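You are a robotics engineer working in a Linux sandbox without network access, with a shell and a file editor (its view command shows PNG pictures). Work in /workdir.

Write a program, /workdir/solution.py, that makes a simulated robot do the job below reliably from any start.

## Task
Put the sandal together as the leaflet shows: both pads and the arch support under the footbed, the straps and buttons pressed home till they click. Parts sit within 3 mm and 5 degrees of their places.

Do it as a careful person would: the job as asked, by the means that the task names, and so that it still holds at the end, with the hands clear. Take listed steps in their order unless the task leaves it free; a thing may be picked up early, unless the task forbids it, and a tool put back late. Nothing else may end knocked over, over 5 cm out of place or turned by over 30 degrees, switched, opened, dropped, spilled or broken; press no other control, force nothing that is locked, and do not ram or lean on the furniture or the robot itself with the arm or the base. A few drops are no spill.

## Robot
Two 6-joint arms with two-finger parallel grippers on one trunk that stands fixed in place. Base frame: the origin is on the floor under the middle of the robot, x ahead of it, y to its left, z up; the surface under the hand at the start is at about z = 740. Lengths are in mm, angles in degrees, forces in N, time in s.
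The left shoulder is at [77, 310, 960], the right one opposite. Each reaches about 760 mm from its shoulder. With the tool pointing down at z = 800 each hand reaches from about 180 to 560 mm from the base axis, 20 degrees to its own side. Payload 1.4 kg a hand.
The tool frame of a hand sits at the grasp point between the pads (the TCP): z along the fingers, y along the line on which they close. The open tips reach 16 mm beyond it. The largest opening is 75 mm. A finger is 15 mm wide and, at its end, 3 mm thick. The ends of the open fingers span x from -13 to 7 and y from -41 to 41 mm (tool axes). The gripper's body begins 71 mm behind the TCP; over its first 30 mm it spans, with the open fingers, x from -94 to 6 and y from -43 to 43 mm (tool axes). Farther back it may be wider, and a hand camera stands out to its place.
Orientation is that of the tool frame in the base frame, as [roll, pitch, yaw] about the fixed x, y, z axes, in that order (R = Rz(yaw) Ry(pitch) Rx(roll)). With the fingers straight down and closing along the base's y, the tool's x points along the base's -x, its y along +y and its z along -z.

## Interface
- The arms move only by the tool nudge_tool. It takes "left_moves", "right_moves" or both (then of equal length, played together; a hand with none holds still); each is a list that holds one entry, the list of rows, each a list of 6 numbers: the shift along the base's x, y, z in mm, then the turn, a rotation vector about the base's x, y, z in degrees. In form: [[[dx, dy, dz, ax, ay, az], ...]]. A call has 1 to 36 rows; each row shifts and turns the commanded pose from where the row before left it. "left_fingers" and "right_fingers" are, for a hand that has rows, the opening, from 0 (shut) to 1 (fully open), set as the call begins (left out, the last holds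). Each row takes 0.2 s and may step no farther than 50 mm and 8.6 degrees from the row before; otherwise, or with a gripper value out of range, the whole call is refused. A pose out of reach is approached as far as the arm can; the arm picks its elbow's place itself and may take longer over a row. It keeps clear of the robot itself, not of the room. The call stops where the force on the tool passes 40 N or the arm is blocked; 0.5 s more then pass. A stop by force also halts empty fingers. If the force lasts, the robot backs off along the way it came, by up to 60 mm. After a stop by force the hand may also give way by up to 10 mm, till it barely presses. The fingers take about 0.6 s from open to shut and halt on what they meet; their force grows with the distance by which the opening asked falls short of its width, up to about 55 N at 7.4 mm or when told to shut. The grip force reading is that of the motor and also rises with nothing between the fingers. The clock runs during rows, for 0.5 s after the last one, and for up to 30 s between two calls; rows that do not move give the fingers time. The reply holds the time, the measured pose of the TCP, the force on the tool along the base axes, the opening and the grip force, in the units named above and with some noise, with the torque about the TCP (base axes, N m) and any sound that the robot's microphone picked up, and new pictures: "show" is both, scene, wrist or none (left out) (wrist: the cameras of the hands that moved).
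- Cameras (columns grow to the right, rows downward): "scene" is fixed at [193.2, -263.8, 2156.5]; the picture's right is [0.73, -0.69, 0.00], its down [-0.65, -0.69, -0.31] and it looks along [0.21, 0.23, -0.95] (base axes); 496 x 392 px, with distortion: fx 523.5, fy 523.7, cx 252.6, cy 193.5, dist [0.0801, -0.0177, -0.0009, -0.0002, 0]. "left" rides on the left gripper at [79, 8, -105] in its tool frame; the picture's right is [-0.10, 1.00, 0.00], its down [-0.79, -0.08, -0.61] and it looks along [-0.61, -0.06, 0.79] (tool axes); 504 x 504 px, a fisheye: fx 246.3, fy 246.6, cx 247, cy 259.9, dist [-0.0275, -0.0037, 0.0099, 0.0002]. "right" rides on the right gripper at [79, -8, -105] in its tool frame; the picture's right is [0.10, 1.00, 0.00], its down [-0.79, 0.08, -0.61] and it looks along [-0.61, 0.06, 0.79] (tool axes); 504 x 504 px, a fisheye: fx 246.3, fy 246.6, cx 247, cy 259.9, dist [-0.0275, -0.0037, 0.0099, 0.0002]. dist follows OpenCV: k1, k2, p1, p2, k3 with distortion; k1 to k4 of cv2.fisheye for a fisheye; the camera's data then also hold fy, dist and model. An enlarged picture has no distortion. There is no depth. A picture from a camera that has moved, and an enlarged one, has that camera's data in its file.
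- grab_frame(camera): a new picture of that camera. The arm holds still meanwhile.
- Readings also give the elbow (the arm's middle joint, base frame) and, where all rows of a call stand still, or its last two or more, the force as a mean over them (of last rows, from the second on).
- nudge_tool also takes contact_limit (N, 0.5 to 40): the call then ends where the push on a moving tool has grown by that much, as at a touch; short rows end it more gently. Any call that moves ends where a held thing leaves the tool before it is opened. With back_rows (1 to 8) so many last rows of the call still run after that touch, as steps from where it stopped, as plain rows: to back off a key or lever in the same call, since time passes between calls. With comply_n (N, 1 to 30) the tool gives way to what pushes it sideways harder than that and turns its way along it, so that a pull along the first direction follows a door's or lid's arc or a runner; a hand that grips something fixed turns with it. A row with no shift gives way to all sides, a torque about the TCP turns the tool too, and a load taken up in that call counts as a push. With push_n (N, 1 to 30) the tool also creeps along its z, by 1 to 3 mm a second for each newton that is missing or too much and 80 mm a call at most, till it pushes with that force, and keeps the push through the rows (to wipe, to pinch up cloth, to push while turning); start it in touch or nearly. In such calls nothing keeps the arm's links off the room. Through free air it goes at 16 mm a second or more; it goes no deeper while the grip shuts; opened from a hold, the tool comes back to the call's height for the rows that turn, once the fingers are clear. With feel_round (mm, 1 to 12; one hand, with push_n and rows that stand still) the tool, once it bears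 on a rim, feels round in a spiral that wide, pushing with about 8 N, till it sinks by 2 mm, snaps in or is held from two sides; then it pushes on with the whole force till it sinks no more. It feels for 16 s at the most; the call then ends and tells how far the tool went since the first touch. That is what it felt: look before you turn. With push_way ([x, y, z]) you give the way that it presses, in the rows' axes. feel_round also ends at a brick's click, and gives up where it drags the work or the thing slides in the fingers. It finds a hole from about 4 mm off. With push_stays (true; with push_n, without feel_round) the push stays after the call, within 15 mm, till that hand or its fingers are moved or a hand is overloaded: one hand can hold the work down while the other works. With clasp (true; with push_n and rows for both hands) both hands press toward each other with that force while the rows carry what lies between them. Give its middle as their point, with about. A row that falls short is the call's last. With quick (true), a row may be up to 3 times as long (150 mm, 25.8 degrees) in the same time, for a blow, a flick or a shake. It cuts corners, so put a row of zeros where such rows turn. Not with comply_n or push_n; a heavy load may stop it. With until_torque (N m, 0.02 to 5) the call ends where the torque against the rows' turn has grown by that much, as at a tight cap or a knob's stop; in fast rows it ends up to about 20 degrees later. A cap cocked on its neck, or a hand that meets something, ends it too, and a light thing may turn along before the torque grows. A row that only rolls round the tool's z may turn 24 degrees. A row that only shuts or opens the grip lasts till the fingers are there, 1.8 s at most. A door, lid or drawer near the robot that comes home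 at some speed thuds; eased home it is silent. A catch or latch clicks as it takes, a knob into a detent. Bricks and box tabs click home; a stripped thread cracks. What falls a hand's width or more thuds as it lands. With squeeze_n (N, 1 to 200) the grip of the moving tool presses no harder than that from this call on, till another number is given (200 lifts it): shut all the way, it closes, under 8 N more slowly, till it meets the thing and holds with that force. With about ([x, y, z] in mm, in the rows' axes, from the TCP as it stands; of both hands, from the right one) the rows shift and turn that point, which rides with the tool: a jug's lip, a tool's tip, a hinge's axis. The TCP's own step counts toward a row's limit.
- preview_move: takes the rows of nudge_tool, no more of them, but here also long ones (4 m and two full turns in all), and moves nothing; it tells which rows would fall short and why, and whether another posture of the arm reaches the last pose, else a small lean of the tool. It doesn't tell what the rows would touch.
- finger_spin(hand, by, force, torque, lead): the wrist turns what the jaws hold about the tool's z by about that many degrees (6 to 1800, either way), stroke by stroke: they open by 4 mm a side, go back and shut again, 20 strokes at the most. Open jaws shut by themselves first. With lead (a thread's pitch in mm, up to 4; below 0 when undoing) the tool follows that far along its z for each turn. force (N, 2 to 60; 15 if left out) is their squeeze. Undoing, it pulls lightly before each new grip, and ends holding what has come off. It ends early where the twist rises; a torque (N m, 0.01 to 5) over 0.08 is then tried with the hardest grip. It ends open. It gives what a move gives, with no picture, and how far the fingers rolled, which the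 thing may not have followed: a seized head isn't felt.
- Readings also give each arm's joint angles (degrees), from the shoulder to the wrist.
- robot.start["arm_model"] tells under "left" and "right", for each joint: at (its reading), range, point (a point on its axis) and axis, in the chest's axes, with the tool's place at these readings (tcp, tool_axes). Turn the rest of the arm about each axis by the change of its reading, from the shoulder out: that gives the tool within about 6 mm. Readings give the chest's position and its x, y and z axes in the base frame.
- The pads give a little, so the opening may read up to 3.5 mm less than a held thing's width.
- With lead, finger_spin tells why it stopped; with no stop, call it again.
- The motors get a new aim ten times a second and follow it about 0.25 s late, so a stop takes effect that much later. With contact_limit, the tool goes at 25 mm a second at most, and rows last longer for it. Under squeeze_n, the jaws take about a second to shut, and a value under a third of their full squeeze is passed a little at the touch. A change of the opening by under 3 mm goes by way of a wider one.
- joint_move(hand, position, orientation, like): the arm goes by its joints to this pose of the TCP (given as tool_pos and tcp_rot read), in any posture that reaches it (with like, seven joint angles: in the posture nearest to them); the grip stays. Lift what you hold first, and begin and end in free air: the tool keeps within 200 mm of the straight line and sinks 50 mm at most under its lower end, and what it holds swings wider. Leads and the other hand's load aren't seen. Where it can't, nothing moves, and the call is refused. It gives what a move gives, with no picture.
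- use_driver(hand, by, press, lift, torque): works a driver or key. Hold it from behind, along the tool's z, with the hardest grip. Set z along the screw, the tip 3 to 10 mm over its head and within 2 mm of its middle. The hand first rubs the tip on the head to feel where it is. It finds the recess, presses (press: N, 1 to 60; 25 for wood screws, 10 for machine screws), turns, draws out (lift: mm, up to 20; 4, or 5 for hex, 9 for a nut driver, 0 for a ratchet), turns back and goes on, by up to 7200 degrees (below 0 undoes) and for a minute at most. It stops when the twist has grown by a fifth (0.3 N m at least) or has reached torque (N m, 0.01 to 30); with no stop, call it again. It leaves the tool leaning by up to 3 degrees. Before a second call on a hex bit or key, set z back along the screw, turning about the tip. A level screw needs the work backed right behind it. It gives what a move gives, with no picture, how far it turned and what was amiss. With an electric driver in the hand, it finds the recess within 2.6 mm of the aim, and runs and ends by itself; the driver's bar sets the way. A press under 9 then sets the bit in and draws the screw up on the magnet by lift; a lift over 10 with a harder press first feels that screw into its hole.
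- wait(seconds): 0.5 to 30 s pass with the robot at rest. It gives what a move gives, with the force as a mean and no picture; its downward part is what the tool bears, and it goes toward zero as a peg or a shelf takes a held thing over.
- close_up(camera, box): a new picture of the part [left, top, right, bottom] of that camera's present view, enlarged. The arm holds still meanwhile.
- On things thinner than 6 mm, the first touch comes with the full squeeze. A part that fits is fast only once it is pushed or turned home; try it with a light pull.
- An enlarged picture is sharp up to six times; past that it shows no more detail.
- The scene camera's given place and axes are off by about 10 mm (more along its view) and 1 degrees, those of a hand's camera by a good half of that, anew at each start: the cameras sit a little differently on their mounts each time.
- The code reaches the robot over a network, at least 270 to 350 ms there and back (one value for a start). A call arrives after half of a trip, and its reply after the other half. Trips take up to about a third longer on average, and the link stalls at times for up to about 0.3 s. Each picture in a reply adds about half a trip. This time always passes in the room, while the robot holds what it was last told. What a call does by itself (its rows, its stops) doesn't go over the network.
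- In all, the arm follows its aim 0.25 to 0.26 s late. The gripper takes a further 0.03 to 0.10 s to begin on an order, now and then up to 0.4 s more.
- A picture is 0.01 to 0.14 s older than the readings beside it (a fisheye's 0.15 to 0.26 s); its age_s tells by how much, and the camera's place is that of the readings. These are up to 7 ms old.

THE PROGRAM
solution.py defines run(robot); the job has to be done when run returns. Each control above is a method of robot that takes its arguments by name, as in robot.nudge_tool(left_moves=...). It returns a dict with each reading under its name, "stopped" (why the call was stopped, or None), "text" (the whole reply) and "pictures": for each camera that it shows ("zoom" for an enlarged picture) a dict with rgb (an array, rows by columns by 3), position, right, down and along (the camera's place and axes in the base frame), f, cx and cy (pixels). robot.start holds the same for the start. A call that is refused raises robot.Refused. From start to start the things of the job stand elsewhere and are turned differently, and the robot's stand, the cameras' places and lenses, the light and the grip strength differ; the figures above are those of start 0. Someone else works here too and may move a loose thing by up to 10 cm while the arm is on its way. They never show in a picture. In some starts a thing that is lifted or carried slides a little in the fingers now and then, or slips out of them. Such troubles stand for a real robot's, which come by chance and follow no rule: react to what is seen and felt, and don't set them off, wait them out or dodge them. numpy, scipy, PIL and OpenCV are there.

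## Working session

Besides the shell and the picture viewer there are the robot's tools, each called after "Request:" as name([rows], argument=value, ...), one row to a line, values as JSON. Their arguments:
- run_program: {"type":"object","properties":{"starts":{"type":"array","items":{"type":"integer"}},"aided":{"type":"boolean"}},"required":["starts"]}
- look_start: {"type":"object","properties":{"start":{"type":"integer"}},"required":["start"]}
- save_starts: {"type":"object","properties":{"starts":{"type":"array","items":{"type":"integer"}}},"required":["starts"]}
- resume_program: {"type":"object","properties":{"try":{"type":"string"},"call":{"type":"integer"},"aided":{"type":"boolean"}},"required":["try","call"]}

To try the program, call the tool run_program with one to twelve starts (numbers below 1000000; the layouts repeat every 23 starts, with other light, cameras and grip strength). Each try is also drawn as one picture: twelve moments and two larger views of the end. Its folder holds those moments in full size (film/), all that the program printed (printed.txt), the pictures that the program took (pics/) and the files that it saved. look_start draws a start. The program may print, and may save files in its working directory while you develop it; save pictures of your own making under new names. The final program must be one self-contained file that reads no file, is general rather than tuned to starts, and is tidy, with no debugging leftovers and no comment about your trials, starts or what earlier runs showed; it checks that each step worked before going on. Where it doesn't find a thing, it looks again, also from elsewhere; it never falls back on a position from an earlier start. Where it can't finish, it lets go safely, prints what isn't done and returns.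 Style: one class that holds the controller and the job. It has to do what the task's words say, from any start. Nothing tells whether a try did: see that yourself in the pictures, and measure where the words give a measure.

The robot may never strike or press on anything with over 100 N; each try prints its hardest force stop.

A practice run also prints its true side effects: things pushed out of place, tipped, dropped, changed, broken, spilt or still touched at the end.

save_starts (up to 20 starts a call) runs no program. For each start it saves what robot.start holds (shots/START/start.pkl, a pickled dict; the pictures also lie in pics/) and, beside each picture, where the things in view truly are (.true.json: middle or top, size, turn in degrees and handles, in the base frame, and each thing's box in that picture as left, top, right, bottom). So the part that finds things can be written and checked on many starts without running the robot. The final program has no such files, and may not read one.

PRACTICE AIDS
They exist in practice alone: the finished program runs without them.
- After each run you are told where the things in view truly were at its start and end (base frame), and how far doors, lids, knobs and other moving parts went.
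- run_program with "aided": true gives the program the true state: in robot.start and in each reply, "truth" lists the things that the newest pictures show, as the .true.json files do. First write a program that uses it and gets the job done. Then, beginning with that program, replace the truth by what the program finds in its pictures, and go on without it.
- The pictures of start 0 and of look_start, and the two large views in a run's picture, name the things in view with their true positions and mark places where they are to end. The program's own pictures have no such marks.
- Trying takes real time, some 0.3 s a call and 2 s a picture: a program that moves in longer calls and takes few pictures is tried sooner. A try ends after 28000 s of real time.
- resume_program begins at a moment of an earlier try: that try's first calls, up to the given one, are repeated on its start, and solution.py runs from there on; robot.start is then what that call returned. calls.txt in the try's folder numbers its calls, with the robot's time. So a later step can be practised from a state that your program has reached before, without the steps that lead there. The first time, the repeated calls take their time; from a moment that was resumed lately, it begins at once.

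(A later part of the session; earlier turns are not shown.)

```bash
cd /workdir; sed -n 1,470p src/70_job.py
```

```text
# ---------------------------------------------------------------- the job

# Where the right hand looks at the table from (x, y, z, pitch, yaw, lean); the left hand mirrors them.
LOOKOUTS = [(240, -300, 1010, 3, 0, 0), (290, -310, 1000, 0, -70, 12), (350, -330, 1000, 5, 80, -32),
            (490, -320, 1090, 38, 60, -15), (460, -310, 1060, 30, 0, 0), (520, -110, 1090, 35, -60, 0),
            (300, -110, 1010, 8, 15, 0), (310, -240, 900, -8, -15, 0)]
APPROACH = 35.0  # from how far back a hand comes to a part, or with it to its place
REGRIP = 14.0  # the cost of setting a part down on its way
PULL = 11.0  # a sole that costs more to grip is first drawn nearer
PATIENCE = 6  # how many attempts in a row may end with no further part in place
RISES = [(0, 0), (50, 0), (110, 20), (190, 60)]  # up and toward the shoulder, at either end of a way


class SandalJob:
    def __init__(self, robot):
        self.robot = robot
        self.readings = robot.start
        self.arms = [self.make_arm(hand, side) for hand, side in zip(HANDS, (1, -1))]
        self.outsole = make_outsole()
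        self.steps = make_steps()
        self.footbed = self.steps[3]
        self.boards = [make_board(), make_board()]
        self.leaflet = make_leaflet()
        self.parts = [self.outsole] + self.steps
        self.sockets = np.zeros(MAP_SIZE, bool)
        self.chest = np.array(robot.start["chest position"])
        self.anchors, self.sightings = [], []
        self.setbacks = (RuntimeError, robot.Refused)

    def make_arm(self, hand, side):
        start = self.robot.start
        pivots = start["arm_model"][hand]["point"]
        arm = Record(hand=hand, side=side, base=shift(np.add(start["chest position"], [*pivots[0][:2], pivots[1][2]])),
                     errors=USUAL_ERRORS.copy(), lag=np.zeros(6), sag=np.zeros(6), samples=0, parked=False,
                     held=None, grip=None, span=0.0, picked_at=None, lens=start["pictures"][hand], grey=np.full(3, 110, np.float32))
        arm.goal = self.joints(arm)
        arm.mount = frame(CAMERA_AT * [1, side, 1], *(inv(self.read_tool(arm)) @ camera_pose(arm.lens))[:3, :3].T)
        return arm

    # ------------------------------------------------------------ readings and motion

    def read_tool(self, arm):
        roll, pitch, yaw = self.readings[f"{arm.hand}_tcp_rot"]
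        return shift(self.readings[f"{arm.hand}_tool_pos"]) @ about(Z, yaw) @ about(Y, pitch) @ about(X, roll)

    def joints(self, arm):
        return joints_at(inv(arm.base) @ self.read_tool(arm))

    def width(self, arm):
        return self.readings[f"{arm.hand}_gripper_width"]

    def tool(self, arm, q=None):
        """Where the tool truly is, now or at these joint readings."""
        return true_tool(arm.base, self.joints(arm) if q is None else q, arm.errors)

    def joints_for(self, arm, pose, exact=True):
        """The joint readings at which the tool truly has this pose."""
        q = joints_at(inv(moved(arm.base, arm.errors[12:18])) @ pose @ shift(-arm.errors[18:]))
        return q - (deflection(q - arm.errors[:6], arm.errors) if exact else arm.errors[:6])

    def nudge(self, arm, rows, opening=None, **options):
        """Plays rows of any number. A stop or the loss of the held part is a setback."""
        if opening is not None:
            options[f"{arm.hand}_fingers"] = float(np.clip(opening / FULL_OPENING, 0, 1))
        for first in range(0, len(rows), 36):
            options[f"{arm.hand}_moves"] = [np.round(rows[first:first + 36], 4).tolist()]
            self.readings = self.robot.nudge_tool(**options)
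            self.listen(arm)
            if arm.held and self.width(arm) < arm.span / 2:
                part, arm.held = arm.held, None
                raise RuntimeError(f"the {part.name} has slipped out of the {arm.hand} hand")
            if self.readings["stopped"]:
                raise RuntimeError(self.readings["stopped"])

    def listen(self, arm):
        """A snap tells that the held part has clicked home; after a pop, any fastened part may be loose."""
        heard = self.readings.get("heard") or ""
        if "snap" in heard and arm.held and arm.held.clicks:
            arm.held.seated = True
        if "pop" in heard:
            for part in self.steps:
                part.doubted = part.seated and part.clicks
            raise RuntimeError("something has popped out")

    def start_afresh(self, arm):
        """Counts further moves from where the hand is, wherever its command lies."""
        arm.goal, arm.sag, arm.samples = self.joints(arm), np.zeros(6), 0

    def drive(self, arm, path, opening=None):
        """Plays joint readings, one a row. The command leads each joint by its sag and by its friction."""
        commands = [arm.goal + arm.sag + arm.lag]
        for q in path:
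            arm.lag = np.where(np.abs(q - arm.goal) > 0.04, np.sign(q - arm.goal) * FRICTION, arm.lag)
            arm.goal = q
            commands.append(q + arm.sag + arm.lag)
        poses = chain(commands)[:, 6]
        rows = gap(poses[1:], poses[:-1])
        parts = np.int32(np.maximum(np.linalg.norm(rows[:, :3], axis=1) / 49, np.linalg.norm(rows[:, 3:], axis=1) / 8.5)) + 1
        self.nudge(arm, np.repeat(rows / parts[:, None], parts, 0), opening)

    def glide(self, arm, pose, pace=10.0):
        """Goes along a straight line, by pace in each row."""
        start = self.tool(arm, arm.goal)
        step = gap(pose, start)
        rows = int(max(norm(step[:3]) / pace, norm(step[3:]) / 4)) + 1
        self.drive(arm, self.joints_for(arm, moved(start, np.outer(np.arange(1, rows + 1) / rows, step))))

    def close_in(self, arm, pose, way=-Z):
        """Comes to a pose as if moving along way, and learns how far the joints sag there.

        Every joint takes a run-up, so that its friction is known.
        """
        q = self.joints_for(arm, pose)
        run_up = np.where(self.joints_for(arm, shift(way) @ pose) < q, -RUN_UP, RUN_UP)
        self.drive(arm, [q - run_up, q - run_up / 2, q])
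        if norm((self.tool(arm) - pose)[:3, 3]) > 30:
            raise RuntimeError(f"the {arm.hand} hand does not get where it should")
        arm.samples = min(arm.samples + 1, 4)
        short = (arm.goal - self.joints(arm)) / arm.samples
        arm.sag, arm.goal = arm.sag + short, arm.goal - short

    def press(self, arm, force, rows):
        """Lets the hand creep straight down for so many rows, or back, till it pushes with this force."""
        before = self.joints(arm)
        self.nudge(arm, np.zeros((rows, 6)), push_n=force, push_way=[0, 0, -1])
        arm.goal = arm.goal + self.joints(arm) - before

    def set_fingers(self, arm, opening):
        self.nudge(arm, np.zeros((3, 6)), opening)

    def joint_path(self, arm, stations):
        """Joint readings from here through the stations, one for each row."""
        path = [arm.goal]
        for q in stations:
            poses = chain(np.linspace(path[-1], q, 21))[:, 6]
            steps = gap(poses[1:], poses[:-1])
            rows = 20 * max(np.linalg.norm(steps[:, :3], axis=1).max() / 40, np.linalg.norm(steps[:, 3:], axis=1).max() / 7)
            path += list(np.linspace(path[-1], q, int(rows) + 2)[1:])
        return np.array(path[1:])

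    def lifted(self, arm, q, up, back):
        tool = self.tool(arm, q)
        inward = unit((arm.base - tool)[:3, 3] * [1, 1, 0])
        return np.clip(self.joints_for(arm, shift(Z * up + inward * back) @ tool), LOW + 1, HIGH - 1) if up else q

    def route(self, arm, goal):
        """Stations of a short way to the joint readings goal that keeps clear of everything."""
        start, room = self.joints(arm), self.room(arm)
        points = HAND + OPENS * FULL_OPENING * 0.6
        if arm.held:
            points = np.vstack([points, apply(inv(arm.grip), arm.held.skin[:100])])
        firsts, lasts = ([self.lifted(arm, q, *rise) for rise in RISES] for q in (start, goal))
        routes = np.array([[start, a, b, c, goal] for a in firsts for c in lasts
                           for b in ((a + c) / 2, self.lookout(arm, 0), np.r_[(a + c)[0] / 2, self.lookout(arm, 0)[1:]])])
        tools = self.tool(arm, np.linspace(routes[:, :-1], routes[:, 1:], 10, axis=2))
        steps = gap(tools[:, :, 1:], tools[:, :, :-1])
        length = np.linalg.norm(steps * [1, 1, 1, 2, 2, 2], axis=-1)
        lack = MARGINS[-1] - clearance(room, apply(tools[:, :, 1:], points)).min(-1)
        return routes[(length * (1 + (np.minimum(lack, 70) / 16) ** 4)).sum((1, 2)).argmin(), 1:]

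    def travel(self, arm, goal, opening=None):
        """Takes a hand to the joint readings goal, the other one waiting out of its way."""
        for other in self.arms:
            if other is not arm and not other.parked:
                self.park(other)
        self.follow_route(arm, goal, opening)

    def follow_route(self, arm, goal, opening=None):
        arm.parked = False
        self.start_afresh(arm)
        self.drive(arm, [*self.joint_path(arm, self.route(arm, goal)), goal], opening)

    def park(self, arm):
        self.follow_route(arm, self.lookout(arm, 0))
        arm.parked = True

    def lookout(self, arm, k):
        x, y, z, pitch, yaw, lean = LOOKOUTS[k]
        return self.joints_for(arm, shift((x, -y * arm.side, z)) @ about(Y, -pitch) @ down(-yaw * arm.side, lean))

    # ------------------------------------------------------------ free space

    def standing(self, without=()):
        """The parts whose places are known and that no hand holds."""
        held = [part for arm in self.arms if arm.held for part in self.with_contents(arm.held)]
        away = [part.name for part in (*without, *held)]
        return [part for part in self.parts if part.pose is not None and part.name not in away]

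    def with_contents(self, part):
        return [part] + [other for other in self.steps if other.seated and part is self.outsole]

    def table_top(self):
        """The cells that are surely on the table: those between the things that lie on it."""
        return area(np.vstack([apply(thing.pose, thing.skin[:400]) for thing in self.boards + self.standing()]))

    def leaflet_heights(self):
        top = self.leaflet.shape.V.max(0)
        x, y = np.moveaxis((np.moveaxis(np.indices(MAP_SIZE), 0, -1) * CELL + MAP_CORNER - self.leaflet.pose[:2, 3]) @ self.leaflet.pose[:2, :2], -1, 0)
        return np.float32(TABLE + np.clip(x / top[0], 0, 1) * top[2] * (np.abs(y) < top[1] + 3))

    def ground(self):
        """The heights of all that stays in place. Far from the known table there may be walls."""
        heights = np.full(MAP_SIZE, TABLE, np.float32)
        if self.leaflet.pose is not None:
            shoulders = area(np.array([(0, -330), (0, 330), (200, 330), (200, -330)]))
            known = area(np.argwhere(self.table_top() | shoulders)[::20] * CELL + MAP_CORNER)
            heights += np.maximum(0, distance_to(known) - 70) ** 2 / 25
            for board in self.boards:
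                heights[area(apply(board.pose, board.shape.V))] = BOARD_TOP
            heights[self.sockets] = SOCKET_TOP
            heights = np.maximum(heights, self.leaflet_heights())
        heights[area(self.chest + box(*CHEST, 1000))] = self.chest[2] + CHEST[1, 2]
        return heights

    def heights(self, without=()):
        heights = self.ground()
        for part in self.standing(without):
            on_map(heights, apply(part.pose, part.skin))
        return heights

    def room(self, arm, without=()):
        """What a hand has to keep clear of, the other hand in its waiting place included."""
        heights = self.heights(without)
        other = self.arms[arm is self.arms[0]]
        heights[area(apply(self.tool(other, self.lookout(other, 0)), HAND))] = 1300
        return swell(heights)

    def settled(self, part, T):
        """A measured pose, raised or lowered till the part rests on what is under it."""
        points = apply(T, part.skin)
        under = cv2.erode(self.heights(self.with_contents(part)), np.ones((5, 5)))
        return raised(T, np.clip((under[cells(points)] - points[:, 2]).max(), -10, 10))

    def vantage(self, part, earlier=()):
        """A hand and its joint readings for a good look at a part, from elsewhere than the earlier views."""
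        best, point = (np.inf, None, None), apply(part.pose, part.middle)
        pitch, yaw, distance = (a.ravel() for a in np.meshgrid([-20, 0, 15, 30, 45], range(-90, 91, 30), [0, 50, 110, 200]))
        distance = distance + max(210, 2.2 * part.radius)
        for arm in self.arms:
            turns = about(Z, heading(point - arm.base[:3, 3])) @ about(Y, -pitch) @ about(Z, yaw) @ down()
            poses = shift(point) @ turns @ shift(-apply(arm.mount, np.outer(distance, (0, -0.3, 0.95))))
            q = self.joints_for(arm, poses)
            toward = unit((poses @ arm.mount)[:, :3, 3] - point)
            room = self.room(arm, [part])
            free = clearance(room, apply(poses, HAND + OPENS * FULL_OPENING)).min(-1)
            sight = clearance(room, point + toward[:, None] * np.outer(distance, np.linspace(0.12, 0.9, 25))[..., None]).min(-1)
            cost = strain(q) + (44 - free) ** 2 / 100 + 10 * np.clip(1 - sight / 12, 0, 2) + distance / 50 + 10 * (1 - toward[:, 2]) + arm.parked
            for view in earlier:
                cost += 8 * np.exp(-(np.linalg.norm(toward - unit(view.pose[:3, 3] - point), axis=1) / 0.6) ** 2)
            if cost.min() < best[0] and not arm.held:
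                best = (cost.min(), arm, q[cost.argmin()])
        return best[1:]

    # ------------------------------------------------------------ pictures

    def view(self, arm, cam):
        """A hand camera's picture, with the joint readings and the opening that belong to it."""
        view = make_view(cam, self.tool(arm) @ arm.mount)
        view.arm, view.q, view.width = arm, self.joints(arm), self.width(arm)
        view.mask = self.robot_mask(view)
        view.grey, view.likeness, view.unexplained = arm.grey, {}, 1 - view.mask
        return view

    def robot_mask(self, view):
        """Where the robot itself, or the rim of the lens, fills a view."""
        to_camera = inv(view.pose)
        clouds = [apply(inv(view.arm.mount), piece) for piece in hand_pieces(view.width)[2:-1]]
        edges = np.linspace(*CHEST[:, 1], 12)
        clouds += [apply(to_camera, self.chest + box((CHEST[0, 0], a, CHEST[0, 2]), (CHEST[1, 0], b, CHEST[1, 2]), 40))
                   for a, b in zip(edges, edges[1:])]
        for arm in self.arms:
            frames = arm.base @ chain(self.joints(arm))
            clouds += [apply(to_camera, middle + ball(ARM_RADIUS)) for middle in arm_balls(frames)[:10 if arm is view.arm else 12]]
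            if arm is not view.arm:
                clouds += [apply(to_camera @ frames[6], piece) for piece in hand_pieces(self.width(arm))]
        clouds += [apply(inv(view.arm.mount), piece) for piece in hand_pieces(view.width)[:2]]
        mask = cv2.dilate(np.uint8(cv2.blur(view.rgb.max(2), (5, 5)) < 7), np.ones((13, 13)))
        for cloud in clouds:
            cloud = cloud[unit(cloud)[:, 2] > 0.2]
            if len(cloud) > 2:
                cv2.fillConvexPoly(mask, cv2.convexHull(np.int32(np.round(project(view.cam, cloud)))), 1)
        return cv2.dilate(mask, np.ones((5, 5)))

    def picture(self, arm):
        return self.view(arm, self.robot.grab_frame(camera=arm.hand)["pictures"][arm.hand])

    def close_up(self, arm, points):
        """An enlarged picture round points that are given in the camera's axes."""
        pixels = np.clip(project(arm.lens, points), 0, 503)
        half = np.clip(np.ptp(pixels, axis=0).max() / 2 + 6, 42, 125)
        middle = np.clip((pixels.min(0) + pixels.max(0)) / 2, half, 503 - half)
        frame_box = [int(v) for v in (*(middle - half), *(middle + half))]
        return self.view(arm, self.robot.close_up(camera=arm.hand, box=frame_box)["pictures"]["zoom"])

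    def look_at(self, arm, points):
        """A picture that shows these points, enlarged if they allow it."""
        points = apply(inv(self.tool(arm) @ arm.mount), points)
        return self.close_up(arm, points) if np.ptp(project(arm.lens, points), axis=0).max() < 300 else self.picture(arm)

    # ------------------------------------------------------------ calibration

    def fit_mount(self, arm, views):
        """Finds how the camera sits on the hand from pictures of the fingers."""
        fingers = [finger_shape(view.width) for view in views]

        def fit_from(mount):
            for reach in 10, 8, 6, 5, 4, 3, 2, 1.5, 1, 0.6:
                rows = [edge_rows(shape, np.eye(4), make_view(view.cam, mount), reach, 200) for shape, view in zip(fingers, views)]
                J, offset, clear, pixels = map(np.concatenate, zip(*rows))
                J = -np.c_[J[:, :3], J[:, 3:] - np.radians(np.cross(mount[:3, 3], J[:, :3]))]
                step, _, hits = robust_step(J, offset, clear, pixels, np.repeat([0.03, 10], 3), gap(arm.mount, mount))
                mount = moved(mount, step)
            return Record(pose=mount, share=hits.mean())

        arm.mount = best_of(map(fit_from, jogged(arm.mount, 10))).pose

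    def sight(self, view, anchor, found):
        """Notes where a view shows a thing that lies flat, the anchor with this number."""
        floor = np.diag(np.repeat([0.5, 0.15], 3) ** 2)
        noise = np.linalg.inv(found.information + 1e-5 * np.eye(6)) + floor
        self.sightings.append(Record(arm=view.arm, q=view.q, anchor=anchor, root=np.linalg.inv(np.linalg.cholesky(noise)),
                                     seen=view.arm.mount @ inv(view.pose) @ found.pose))

    def calibrate(self):
        """Fits the errors of both arms, and the places of the anchors, to all sightings."""
        if not self.sightings:
            return
        hand = np.array([HANDS.index(sighting.arm.hand) for sighting in self.sightings])
        base = np.array([arm.base for arm in self.arms])[hand]
        q, anchor, root, seen = (np.array([getattr(s, key) for s in self.sightings]) for key in ("q", "anchor", "root", "seen"))
        n = len(USUAL_ERRORS)

        def unpack(x):
            steps = np.zeros((len(self.anchors), 6))
            steps[:, [0, 1, 5]] = x[2 * n:].reshape(-1, 3) * [100, 100, 30]
            return USUAL_ERRORS + x[:2 * n].reshape(2, n) * ERROR_SPREAD, moved(np.array(self.anchors), steps)

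        def misfit(x):
            errors, anchors = unpack(x)
            off = np.einsum("nij,nj->ni", root, gap(true_tool(base, q, errors[hand]) @ seen, anchors[anchor]))
            return np.r_[x, (off / (1 + (off ** 2).sum(1, keepdims=True) / 20) ** 0.35).ravel()]

        first = [(arm.errors - USUAL_ERRORS) / ERROR_SPREAD for arm in self.arms] + [np.zeros(3 * len(self.anchors))]
        errors, anchors = unpack(least_squares(misfit, np.concatenate(first), ftol=1e-4, max_nfev=15).x)
        self.anchors = list(anchors)
        for arm, values in zip(self.arms, errors):
            arm.errors = values

    def find_boards(self, views):
        """Finds both boards and calibrates the arms by them."""
        board = self.boards[0]
        poses = raised(postures(board, 48), BOARD_TOP - TABLE)
        self.anchors = [T for _, T in guesses(views, "green", board.skin[:90], poses, (50, -700), (750, 600), 2, 100)]
        for reaches in (30, 30, 20, 12, 6), (12, 6, 3), (4, 2, 1):
            self.sightings = []
            for view in views:
                view.pose = self.tool(view.arm, view.q) @ view.arm.mount
                for k, T in enumerate(self.anchors):
                    found = fit(board.shape, T, [view], reaches, (reaches[0], reaches[0] / 6))
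                    if found.share > 0.45 and found.hits > 40:
                        self.sight(view, k, found)
            self.calibrate()
        for view in views:
            view.pose = self.tool(view.arm, view.q) @ view.arm.mount
        for board, T in zip(self.boards, self.anchors):
            board.pose = T

    def measure_grey(self, views):
        """Takes the table's grey, as each hand camera shows it, from between and round the boards."""
        a, b = (board.pose for board in self.boards)
        rim = np.c_[np.vstack([oblong(300, 300, 20), circle(205)]), np.zeros(56)]
        places = np.vstack([apply(a, rim), apply(b, rim), apply(shift((a + b)[:3, 3] / 2), rim * 0.6)])
        for arm in self.arms:
            colours = []
            for view in (view for view in views if view.arm is arm):
                col, row = np.clip(project(view.cam, apply(inv(view.pose), places)), 0, 503).astype(int).T
                colours.append(view.rgb[row, col][view.mask[row, col] == 0])
            colours = np.vstack(colours) + 3.0
            tints = np.log(colours / colours.mean(1, keepdims=True))
            arm.grey = np.median(colours[np.linalg.norm(tints - np.median(tints, 0), axis=1) < 0.08], 0) - 3
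        for view in views:
            view.grey, view.likeness = view.arm.grey, {}

    # ------------------------------------------------------------ finding the parts

    def look_round(self, calibrating=False):
        """Pictures of the whole table from the lookouts of both hands."""
        views = []
        for arm in self.arms:
            own = []
            for k in range(len(LOOKOUTS)):
                self.travel(arm, self.lookout(arm, k), FULL_OPENING)
                own.append(self.picture(arm))
            if calibrating:
                fingers = [self.close_up(arm, apply(inv(arm.mount), finger_rings(FULL_OPENING)[:, :6].reshape(-1, 3)))]
                self.travel(arm, self.lookout(arm, 0), 20)
                fingers.append(self.close_up(arm, apply(inv(arm.mount), finger_rings(20)[:, :7].reshape(-1, 3))))
                self.fit_mount(arm, own[-3:] + fingers)
            views += own
        return views

    def find_leaflet(self, views):
        right, left = sorted((board.pose[:3, 3] for board in self.boards), key=lambda middle: middle[1])
        facing = heading(left - right) - 90
        middle = ((left + right) / 2 + about(Z, facing)[:3, 0] * 200)[:2]
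        (_, T), = guesses(views, "white", self.leaflet.border, about(Z, facing + np.arange(-45, 46, 3.0)), middle - 300, middle + 300, 1)
        self.leaflet.pose = fit(self.leaflet.shape, T, views, (20, 12, 6, 4), (30, 30, 5, 0.3, 1, 10), 80).pose

    def find_part(self, part, views):
        """The pose in which a part best meets what is still unexplained in the views.

        The outsole is sought by the footbed or the toe strap where those cover it. Near where a part was, it is likelier.
        """
        mark = [other for other in self.with_contents(part) if other.colour in (part.colour, "tan", "red")][-1]
        marks = apply(mark.seat if mark.seated else np.eye(4), mark.skin[:90])
        middles = np.array([board.pose[:2, 3] for board in self.boards])
        poses = raised(postures(part, 48) if part.radius > 30 else part.rests[:1], 4)
        options = guesses(views, mark.colour, marks, poses, middles.min(0) - 280, middles.max(0) + 280, 14, heights=self.leaflet_heights())
        shape, best = self.whole(part).shape, (-np.inf, options[0][1])
        for score, T in options:
            score = np.sqrt(max(score, 0)) * 0.5 ** sum(norm(apply(T, part.middle) - place) < 25 for place in part.missed)
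            if part.pose is not None and norm((T - part.pose)[:2, 3]) > 130:
                score *= 0.7
            if score * 0.85 > best[0]:
                found = fit(shape, T, nearest(views, T[:3, 3], 7), (10, 7, 5, 3, 2), (8, 10), 60, 1)
                best = max(best, (score * found.share, found.pose), key=lambda option: option[0])
        self.note("find", part, Record(score=best[0], at=best[1][:3, 3].round()))
        return best[1]

    def find_parts(self, views):
        explain(views, self.leaflet)
        for part in sorted([self.outsole] + self.to_do(), key=lambda part: -part.radius):
            self.put(part, self.find_part(part, views))
            for found in self.with_contents(part):
                explain(views, found)

    def find_sockets(self, views):
        boards = np.logical_or(*(area(apply(board.pose, board.shape.V)) for board in self.boards))
        self.sockets = boards & (plan_view(views, "tan", [*MAP_CORNER, SOCKET_TOP], CELL, MAP_SIZE) > 0.4)

    def survey(self):
        """Finds all parts; the first time, it also finds what stands about them and calibrates the arms."""
        first = self.outsole.pose is None
        views = self.look_round(first)
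        if first:
            self.find_boards(views)
            self.measure_grey(views)
            self.find_leaflet(views)
        self.find_parts(views)
        if first:
            self.find_sockets(views)
        self.note("survey", self.outsole, Record())

    def inspect(self, part, margin, earlier=()):
        """Two enlarged views of a part with a margin round it, from elsewhere than the earlier ones."""
        views = []
        for _ in range(2):
            arm, q = self.vantage(part, [*earlier, *views])
            self.travel(arm, q, FULL_OPENING)
            around = apply(part.pose, part.middle) + ball(part.radius + margin)
            views.append(self.close_up(arm, apply(inv(self.tool(arm) @ arm.mount), around)))
        return views

    def locate(self, part):
        """Measures where a loose part lies now, or the outsole with what is seated in it."""
        views = self.inspect(part, 10)
        near = distance_to(area(apply(part.pose, part.skin[:200]))) < 8
        found = fit_closely(self.whole(part), part.pose, views, np.ptp(self.heights(self.with_contents(part))[near]) < 1)
        self.note("locate", part, found)
        if found.share < 0.45:
```

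```bash
cd /workdir; sed -n 470,950p src/70_job.py
```

```text
        if found.share < 0.45:
            part.missed.append(apply(part.pose, part.middle))
            raise RuntimeError(f"the {part.name} is not where it was seen")
        self.put(part, self.settled(part, found.pose))

    def put(self, part, pose):
        """Notes a part's pose, and so those of all that is seated in it."""
        part.pose = pose
        for other in self.steps:
            if other.seated:
                other.pose = self.outsole.pose @ other.seat

    def whole(self, part, but=None):
        """A part as it shows: the outsole with what is seated in it."""
        shown = [other for other in self.with_contents(part)[1 + 3 * self.footbed.seated:] if other is not but]
        return Record(**{**vars(part), "shape": joined([part.shape] + [placed(other.seat, other.top) for other in shown])})

    def note(self, *things):
        pass

    # ------------------------------------------------------------ planning

    def efforts(self, part, poses, arm, grips, openings, room=None):
        """What it costs a hand to hold a part in each of the poses, by each grip, turned by each symmetry."""
        local = part.folds[None] @ grips[:, None]
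        costs = np.full((len(poses), *local.shape[:2]), np.inf)
        lowest = (poses[:, 2, :] @ (local @ np.c_[HAND[::9], np.ones(len(HAND[::9]))].T)).min(-1)
        at = np.nonzero(np.moveaxis(lowest, -1, 0) > TABLE)
        tools, openings = poses[at[0]] @ local[at[1:]], np.minimum(openings[at[1]], FULL_OPENING)
        cost = np.zeros(len(tools))
        stages = tools, tools @ shift(-APPROACH * Z), raised(tools, APPROACH * 0.7)
        for stage in stages:
            ok = cost < np.inf
            cost[ok] += strain(self.joints_for(arm, stage[ok], exact=len(tools) < 20000)) / 2 if ok.any() else 0
        for stage in stages[:2] if room is not None else ():
            ok = cost < np.inf
            cost[ok] += crowding(room, stage[ok], openings[ok])
        costs[at] = cost
        return costs

    def resting(self, part, spots, count, heights):
        """The poses at these spots in which a part lies level on the table or a board, with room round it."""
        poses = postures(part, count)
        outlines = apply(poses, part.skin[:150]) * [1, 1, 0]
        kernel = np.ones((11, 11))
        high, low = cv2.dilate(heights, kernel), cv2.erode(np.where(self.table_top(), heights, 0), kernel)
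        under = cells(spots[:, None, None] + outlines)
        top = high[under].max(-1)
        spot, posture = np.nonzero((top - low[under].min(-1) < 1) & (top < BOARD_TOP + 1))
        return shift(spots[spot] * [1, 1, 0] + np.outer(top[spot, posture], Z)) @ poses[posture]

    def stopovers(self, part, reserved=None):
        """Poses for setting a part down: near each hand and between both, away from other things."""
        heights = self.heights(self.with_contents(part))
        if reserved is not None:
            heights[reserved] = 1000
        spots = np.argwhere(self.table_top()[::8, ::8]) * 8 * CELL + MAP_CORNER
        poses = self.resting(part, np.c_[spots, np.zeros(len(spots))], 12, heights)
        middles, rests = apply(poses, part.middle)[:, :2].round(), poses[:, 2, 2].round()
        _, spot, turns = np.unique(np.c_[middles, rests], axis=0, return_inverse=True, return_counts=True)
        spare = distance_to(heights > BOARD_TOP + 1)[cells(middles)] - part.radius
        reach = [np.abs(np.linalg.norm(middles - arm.base[:2, 3], axis=1) - 350) for arm in self.arms]
        taken = np.zeros(len(poses), bool)
        for rest in np.unique(rests):
            for cost in *reach, np.maximum(*reach):
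                cost = np.where(rests == rest, cost + 1.5 * np.maximum(0, 70 - spare) + 60 / turns[spot], np.inf)
                for _ in range(3):
                    best = cost.argmin()
                    taken |= (spot == spot[best]) & (cost < np.inf)
                    cost[np.linalg.norm(middles - middles[best], axis=1) < 45] = np.inf
        return poses[taken]

    def picking(self, part, arm, room):
        """What it costs a hand to take a part in each way, turned by each symmetry. A way that was tried before costs more."""
        ways = part.ways
        costs = self.efforts(part, part.pose[None], arm, ways.poses, ways.openings, room)[0] + ways.costs[:, None]
        way, fold = np.nonzero(costs < np.inf)
        tools = part.pose @ part.folds[fold] @ ways.poses[way]
        for tool in part.tried:
            costs[way, fold] += 3 * np.exp(-np.square((tools - tool)[:, :3, :3]).sum((1, 2)) / 0.3)
        return costs

    def prospects(self, part, goals, costs, seating, reserved=None):
        """Where a held part may go, what the rest of its way costs from there, and so from each grip of each hand."""
        places = np.concatenate([goals, self.stopovers(part, reserved)])
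        rooms = [self.room(arm, [part]) for arm in self.arms]
        efforts = np.stack([self.efforts(part, places, arm, part.grips, part.widths + LEEWAY, room).min(-1) for arm, room in zip(self.arms, rooms)], 1)
        at_goals, at_stops = efforts[:len(goals)], efforts[len(goals):]
        onward = (at_goals + costs[:, None, None]).min(0, initial=np.inf) + seating
        for _ in range(3):
            rest = (at_stops + onward).min((1, 2)) + REGRIP
            onward = np.minimum(onward, (at_stops + rest[:, None, None]).min(0, initial=np.inf))
        picks = np.array([self.picking(part, arm, room) for arm, room in zip(self.arms, rooms)])
        return Record(places=places, rest=np.r_[costs, rest], goals=len(goals), ease=picks.min(),
                      picks=picks + onward[:, part.ways.grip, None])

    def best_pull(self, part):
        """The cheapest way to draw a sole within reach: its cost, the hand, the hook and the sole's shift."""
        best, heights = (np.inf, None, None, None), self.heights(self.with_contents(part))
        fixed, points = self.ground(), apply(part.pose, part.skin[:400])
        underside = points[part.skin[:400, 2] < 0.5, 2].max()
        for arm in self.arms:
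            room, inward = self.room(arm, [part]), unit((arm.base - part.pose)[:3, 3] * [1, 1, 0])
            usable = part.hooks.ways @ part.pose[:3, :3].T @ inward > 0.5
            hooks = part.hooks.poses[usable]
            broadside = part.pose[:3, 1] * np.sign(part.pose[:3, 1] @ inward)
            for way in [apply(about(Z, a), unit(broadside * [1, 1, 0])) * d for a in (-20, 0, 20) for d in (45, 70, 100) if len(hooks)]:
                swept = cells(points + np.linspace(0, 1, 11)[:, None, None] * way)
                bumps = [(layer[swept] > np.maximum(layer[swept][0], underside) + 4).mean() for layer in (fixed, heights)]
                end = shift(way) @ part.pose
                costs = self.efforts(part, np.array([part.pose, end]), arm, hooks, np.zeros(len(hooks)), room).sum(0)[:, 0] + part.hooks.costs[usable]
                picks = self.efforts(part, end[None], arm, part.ways.poses, part.ways.openings, room)[0, :, 0] + part.ways.costs
                cost = costs.min() + min(picks.min(), 40) + 1000 * bumps[0] + 40 * bumps[1] ** 0.5 + norm(way) / 100
                best = min(best, (cost, arm, hooks[costs.argmin()], way), key=lambda option: option[0])
        return best

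    def work_places(self):
        """Poses for the outsole, the present one first; what the steps cost at each, and how near each part lies."""
        spots = np.argwhere(self.table_top()[::12, ::12]) * 12 * CELL + MAP_CORNER
        reach = np.array([np.linalg.norm(spots - arm.base[:2, 3], axis=1) for arm in self.arms])
        spots = spots[(reach.max(0) < 680) & (reach.min(0) < 520)]
        poses = np.concatenate([self.outsole.pose[None], self.resting(self.outsole, np.c_[spots, np.zeros(len(spots))], 24, self.ground())])
        outlines = cells(apply(poses, self.outsole.skin[:300]))
        costs, distances = np.zeros(len(poses)), []
        for part in self.to_do():
            distance = distance_to(area(apply(part.pose, part.skin[:200])))[outlines].min(-1)
            distance[0] = max(distance[0], 12)
            costs += np.where(distance < 12, 2 * REGRIP, 0.6 * REGRIP * np.clip(1 - distance / (40 + 40 * part.clicks), 0, 1))
            distances.append(distance)
        for part in self.to_do():
            usable = np.flatnonzero(part.seating < np.inf)[::2 if len(part.folds) < 3 else 3]
            few, grips = Record(folds=part.folds[::1 + len(part.folds) // 12]), (part.grips[usable], part.widths[usable])
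            picks = np.array([self.efforts(few, part.pose[None], arm, *grips)[0].min(-1) for arm in self.arms])
            picks = np.minimum(picks - min(picks.min(), 100), REGRIP) + part.seating[usable]
            for some in np.array_split(np.flatnonzero(costs < np.inf), 1 + len(poses) // 300):
                seats = raised(poses[some] @ part.seat, part.entry)
                seating = np.stack([self.efforts(few, seats, arm, *grips).min(-1) for arm in self.arms], 1) + picks
                costs[some] += np.minimum(seating.min((1, 2)), 100)
        return poses, costs, np.array(distances).T

    # ------------------------------------------------------------ handling

    def measure_grip(self, arm, views, others=()):
        """Corrects where the held part lies in the hand. It may have slid, or lie as in one of the other grips."""
        part = arm.held
        views = [make_view(view.cam, arm.mount, mask=view.mask) for view in views]
        shape = placed(inv(arm.grip), self.whole(part).shape)
        found = fit(shape, np.eye(4), views, (3, 2, 1.5, 1, 0.7), (1.5, 0.4, 1.5, 1.5, 3, 1.5))
        if found.share < 0.8:
            slides = moved(np.eye(4), np.vstack([np.zeros(6), np.kron([[1], [-1]], np.diag([6, 0, 6, 0, 12, 0])[::2])]))
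            other = best_of(fit(shape, T, views, (6, 4, 3, 2, 1.5, 1, 0.7), (4, 1, 4, 4, 12, 4), 140)
                            for T in (*slides, *(inv(grip) @ arm.grip for grip in others)))
            found = other if other.share > max(found.share + 0.1, 0.6) else found
        self.note("grip", part, found)
        if found.share < 0.3:
            raise RuntimeError(f"the {part.name} does not lie in the hand as it should")
        arm.grip = inv(found.pose @ inv(arm.grip))

    def station(self, part, arm, pose, opening):
        """A place short of a pose from which the camera sees it; the hand stands aside where something is in the way."""
        aside, room = np.array([0.0, 30, 60]), self.room(arm, [part])
        stations = pose @ shift(np.outer(aside, (-1, 0, -0.3)) - APPROACH * Z)
        sight = clearance(room, np.linspace((stations @ arm.mount)[:, :3, 3], pose[:3, 3], 16)[:-4]).min(0)
        costs = crowding(room, stations, np.full(3, opening)) + strain(self.joints_for(arm, stations))
        return stations[np.argmin(costs + aside / 6 + 30 * np.clip(1.5 - sight / 8, 0, 1))]

    def come_to(self, part, arm, tool, opening):
        """Brings the hand to the pose tool on a part; gives the part's pose as this hand saw it from near by."""
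        way, station = (part.pose @ tool)[:3, 2], self.station(part, arm, part.pose @ tool, opening)
        self.travel(arm, self.joints_for(arm, shift(-5 * way) @ station), opening)
        self.close_in(arm, station, way)
        view = self.look_at(arm, surroundings(part, part.pose))
        found = fit_nearby(self.whole(part), view)
        self.note("pregrasp", part, found)
        if found.share < 0.45:
            raise RuntimeError(f"the {part.name} is not where it was seen")
        for _ in range(2):
            self.close_in(arm, found.pose @ tool @ shift(-20 * Z), way)
        self.glide(arm, found.pose @ tool, 3.5)
        return found.pose

    def pull(self, part, arm, hook, way):
        """Draws a sole along the table with shut fingers."""
        self.come_to(part, arm, hook, 0)
        self.note("hooked", part, Record(way=way.round()))
        start = raised(self.tool(arm), -part.hooks.dip)
        self.glide(arm, start, 3)
        self.glide(arm, shift(way + 8 * unit(way)) @ start, 6)
        self.glide(arm, shift(-8 * unit(way)) @ self.tool(arm))
        self.glide(arm, raised(self.tool(arm), APPROACH))
        self.put(part, shift(way) @ part.pose)

    def grasp(self, part, arm, k, fold):
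        """Grips a part in way number k, turned by a symmetry; gives the grip in which the fingers came to it."""
        tool, opening, number = fold @ part.ways.poses[k], part.ways.openings[k], part.ways.grip[k]
        part.tried.append(part.pose @ tool)
        reached = inv(self.come_to(part, arm, tool, opening)) @ self.tool(arm)
        self.set_fingers(arm, 0)
        self.note("closed", part, Record(off=gap(reached, tool).round(1), opening=opening))
        if not max(part.widths[number] - 6, 1.5) < self.width(arm) < opening - 2.5:
            self.withdraw(arm, opening)
            raise RuntimeError(f"the fingers have missed the {part.name}")
        arm.held, arm.span, arm.picked_at = part, self.width(arm), self.tool(arm)
        plain = fold @ part.grips[number]
        arm.grip = plain @ shift(apply(inv(plain) @ reached, PAD_MIDDLE) * [1, 0, 1] - PAD_MIDDLE)
        return reached

    def lift(self, arm, reached):
        """Lifts the gripped part, which may or may not have come round as the fingers shut."""
        self.glide(arm, raised(self.tool(arm), APPROACH))
        self.measure_grip(arm, [self.look_at(arm, surroundings(arm.held, self.held_pose(arm)))],
                          [reached, moved(reached, gap(arm.grip, reached) / 2)])

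    def held_pose(self, arm):
        return self.tool(arm) @ inv(arm.grip)

    def withdraw(self, arm, opening):
        arm.held = None
        self.set_fingers(arm, opening)
        self.glide(arm, self.tool(arm) @ shift(-APPROACH * Z), 7)

    def let_go(self, arm):
        self.withdraw(arm, self.width(arm) + LEEWAY)

    def set_down(self, arm, pose):
        part = arm.held
        self.travel(arm, self.joints_for(arm, raised(pose, 28) @ arm.grip))
        self.close_in(arm, raised(pose, 20) @ arm.grip)
        self.measure_grip(arm, [self.look_at(arm, surroundings(part, self.held_pose(arm)))])
        self.close_in(arm, raised(pose, 10) @ arm.grip)
        self.press(arm, 6, 9)
        self.note("down", part, Record(pose=pose))
        self.put(part, self.settled(part, self.held_pose(arm)))
        self.let_go(arm)

    def aim(self, arm, work, pressing=False):
        """Looks at the held part and its seat together; gives the outsole's pose, near work, as this hand sees it."""
        part, views = arm.held, [self.picture(arm)]
        if part is not self.footbed:
            points = np.vstack([surroundings(part, self.held_pose(arm)), surroundings(part, work @ part.seat)])
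            views.append(self.close_up(arm, apply(inv(views[0].pose), points)))
        if not pressing:
            self.measure_grip(arm, views)
        for view in views:
            view.blockers = [triangles(part.shape, inv(view.pose) @ self.held_pose(arm))]
        found = fit_large(self.whole(self.outsole).shape, work, views)
        self.note("aim", part, found)
        if found.share < 0.35:
            raise RuntimeError("the outsole is not where it was seen")
        return found.pose

    def hover(self, arm, pose, tolerance):
        """Brings the held part to a pose, again and again till the joints happen to stop near enough."""
        feet = arm.held.skin[arm.held.skin[:, 2] < 3][:60]
        for count in range(12):
            self.close_in(arm, pose @ arm.grip)
            off = apply(self.held_pose(arm), feet) - apply(pose, feet)
            if np.linalg.norm(off[:, :2], axis=1).max() < tolerance * (1 + count / 6) and abs(off[:, 2].mean()) < 2.5:
                return

    def has_entered(self, arm, work):
        """Whether the held part has sunk into its place on the outsole, rather than onto a rim."""
        off = (self.held_pose(arm) - work @ arm.held.seat)[:3, 3]
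        self.note("entered", arm.held, Record(pose=work @ arm.held.seat))
        return off[2] < arm.held.proud and norm(off[:2]) < 7

    def press_home(self, arm):
        """Presses the held part, which has entered its place, harder and harder till it clicks."""
        for force in arm.held.forces:
            if not arm.held.seated:
                self.press(arm, force, 6)
                self.note("pushed", arm.held, Record(pose=self.outsole.pose @ arm.held.seat))
        self.press(arm, 6, 4)

    def leave_seated(self, arm, work):
        part = arm.held
        part.seated = True
        self.put(self.outsole, shift([*work[:2, 3], self.outsole.pose[2, 3]]) @ about(Z, heading(work[:3, 0])))
        self.let_go(arm)
        self.check(part)

    def seat(self, arm, fold):
        """Puts the held part into its place on the outsole, and presses it home."""
        part, work = arm.held, self.outsole.pose

        def over(height):
            return raised(work @ part.seat @ fold, part.entry + height)

        self.travel(arm, self.joints_for(arm, over(26) @ arm.grip))
        self.close_in(arm, over(18) @ arm.grip)
        if part is not self.footbed:
            work = self.aim(arm, work)
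        for _ in range(4):
            self.close_in(arm, over(6) @ arm.grip)
            work = self.aim(arm, work)
            self.hover(arm, over(4), part.tolerance)
            self.note("ready", part, Record(pose=over(-part.entry)))
            self.press(arm, 8, 7)
            self.note("touch", part, Record(pose=over(-part.entry)))
            entered = part.seated or self.has_entered(arm, self.aim(arm, work, True))
            if entered and part.clicks:
                self.press_home(arm)
            if part.seated or (entered and not part.clicks):
                return self.leave_seated(arm, work)
            self.glide(arm, raised(self.tool(arm), (over(14) @ arm.grip - self.tool(arm))[2, 3]), 5)
            arm.samples = 0
        raise RuntimeError(f"the {part.name} does not go into its place")

    def misfit(self, part, views):
        """How far the views show a part from its place, each view being set right by the outsole."""
        work, rest = self.outsole.pose, self.whole(self.outsole, part).shape
        due, aligned = work @ part.seat, []
        for view in views:
            view.blockers = [triangles(part.top, inv(view.pose) @ due)]
            found = fit_large(rest, work, [view])
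            pose = work @ inv(found.pose) @ view.pose
            aligned.append(make_view(view.cam, pose, [triangles(rest, inv(pose) @ work)] * part.clicks, view.mask))
            self.note("align", part, found)
        found = best_of((fit(part.top, T, aligned, (3, 2, 1.5, 1, 0.7), (3, 6), slack=0.4) for T in jogged(due, 4)), 0.85)
        off = np.linalg.norm(apply(found.pose, part.top.V) - apply(due, part.top.V), axis=1).max()
        self.note("check", part, Record(off=off, share=found.share))
        return off if found.share > 0.5 else np.inf

    def in_place(self, part):
        """Whether a part is seen to sit in its place; before it says no, it also looks from elsewhere."""
        limit, views = 6 if part.clicks else 3, self.inspect(part, 35)
        return self.misfit(part, views) < limit or self.misfit(part, self.inspect(part, 35, views)) < limit

    def check(self, part):
        if not self.in_place(part):
            part.seated = False
            raise RuntimeError(f"the {part.name} does not sit in its place")

    def carry(self, arm, plan, seating):
        """Chooses among the places of a plan for the held part; gives its pose there and whether that is a goal.

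        Where none can be reached with this grip, the part goes back to where it was.
        """
        part = arm.held
        efforts = self.efforts(part, plan.places, arm, arm.grip[None], np.array([arm.span + LEEWAY]), self.room(arm))[:, 0] + plan.rest[:, None]
        efforts[:plan.goals] += seating
        if efforts.min(initial=np.inf) == np.inf:
            return self.settled(part, arm.picked_at @ inv(arm.grip)), False
        place, fold = np.unravel_index(efforts.argmin(), efforts.shape)
        self.note("place", part, Record(place=place, goals=plan.goals, cost=efforts.min()))
        return plan.places[place] @ part.folds[fold], place < plan.goals

    def bring(self, part, goals=None, costs=None, reserved=None):
        """Takes a part to one of the goals, or else into its seat. Where the grip has to change, it is set down on the way.

        A part that stands in its seat already is only pressed home.
        """
        seating = part.seating if goals is None else np.zeros(len(part.grips))
        to_seat = goals is None
        if to_seat:
            goals, costs = raised(self.outsole.pose @ part.seat, part.entry)[None], np.zeros(1)
            part.seated = part.doubted = False
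        for _ in range(5):
            self.locate(part)
            near = to_seat and norm((part.pose - goals[0])[:2, 3]) < 12
            if near and not part.clicks and self.in_place(part):
                part.seated = True
                return self.put(self.outsole, self.outsole.pose)
            plan = self.prospects(part, goals, costs, seating, reserved)
            hand, k, fold = np.unravel_index(plan.picks.argmin(), plan.picks.shape)
            self.note("plan", part, Record(hand=hand, k=k, cost=plan.picks.min(), ease=plan.ease, skew=part.ways.costs[k]))
            if part.hooks and len(self.with_contents(part)) == 1 and (plan.ease > PULL or plan.picks.min() == np.inf):
                cost, *pull = self.best_pull(part)
                self.note("pull", part, Record(cost=cost))
                if cost < plan.ease + 1.5 * PULL:
                    self.pull(part, *pull)
                    continue
            if plan.picks.min() == np.inf:
                raise RuntimeError(f"no hand reaches the {part.name}")
            arm = self.arms[hand]
            reached = self.grasp(part, arm, k, part.folds[fold])
            if near and part.clicks and self.has_entered(arm, self.aim(arm, self.outsole.pose)):
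                self.press_home(arm)
                return self.leave_seated(arm, self.outsole.pose)
            self.lift(arm, reached)
            pose, arrived = self.carry(arm, plan, seating[part.ways.grip[k]])
            if arrived and to_seat:
                return self.seat(arm, inv(goals[0]) @ pose)
            self.set_down(arm, pose)
            if arrived:
                return None
        raise RuntimeError(f"the {part.name} does not get any nearer to its place")

    def to_do(self):
        return [part for part in self.steps if not part.seated]

    def place_outsole(self):
        """Brings the outsole to where the hands can work on it, clearing that place first.

        It stays where it is while a loose part lies on it, and a sandal half done is less readily moved.
        """
        for _ in range(6):
            poses, costs, distances = self.work_places()
            best = costs.argmin()
            self.note("work", self.outsole, Record(pose=poses[best], cost=costs[best], stay=costs[0]))
            outline = area(apply(self.outsole.pose, self.outsole.skin))
            laden = any(outline[cells(apply(part.pose, part.middle))] for part in self.to_do())
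            if laden or costs[0] < costs[best] + REGRIP * (1 + 2 * self.footbed.seated):
                return
            if distances[best].min() < 12:
                reserved = distance_to(area(apply(poses[best], self.outsole.skin))) < 60
                part = self.to_do()[distances[best].argmin()]
                goals = self.stopovers(part, reserved)
                self.bring(part, goals, np.zeros(len(goals)), reserved)
            else:
                free = np.argsort(np.where(distances.min(1) < 12, np.inf, costs))[:60]
                self.bring(self.outsole, poses[free], costs[free])
                return

    def on_top(self, part):
        return part.seated and not any(other.seated and part.name in other.covers for other in self.steps)

    def review(self):
        """Measures where the outsole lies, and makes sure that the topmost of its parts are still in place."""
        self.locate(self.outsole)
        for part in filter(self.on_top, self.steps):
            self.check(part)

    def put_aside(self, arm):
        """Sets the held part down well away from the outsole, in case that has been moved."""
        part = arm.held
        places = self.stopovers(part, distance_to(area(apply(self.outsole.pose, self.outsole.skin))) < 60)
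        self.set_down(arm, self.carry(arm, Record(places=places, rest=np.zeros(len(places)), goals=0), 0)[0])

    def free_hands(self):
        """Takes the hands out of whatever they were doing, setting down what they hold."""
        for arm in self.arms:
            if arm.held and arm.held.seated:
                self.start_afresh(arm)
                self.let_go(arm)
            if not arm.parked and self.outsole.pose is not None:
                self.start_afresh(arm)
                self.drive(arm, self.joint_path(arm, [self.lifted(arm, arm.goal, 20, 0)]))
            if arm.held:
                self.put_aside(arm)

    def assemble(self):
        self.survey()
        if self.to_do():
            self.place_outsole()
        self.review()
        for part in self.steps:
            if not part.seated or (part.doubted and self.on_top(part)):
                self.bring(part)
        self.review()

    def attempt(self, *actions):
        """Does the actions in turn; tells whether they went without a setback."""
        try:
            for action in actions:
                action()
        except self.setbacks as setback:
            print(f"Setback: {setback}.")
            return False
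        return True

    def retire(self):
        self.free_hands()
        for arm in self.arms:
            self.park(arm)

    def run(self):
        done, fewest, stalls = False, len(self.steps), 0
        while not done and stalls < PATIENCE:
            done = self.attempt(self.free_hands, self.assemble)
            stalls = 0 if len(self.to_do()) < fewest else stalls + 1
            fewest = min(fewest, len(self.to_do()))
        any(self.attempt(self.retire) for _ in range(3))
        if done:
            print("The sandal is put together.")
        else:
            print("Not done:", ", ".join(part.name for part in self.to_do()) or "the last look at the sandal")


def run(robot):
    SandalJob(robot).run()
```

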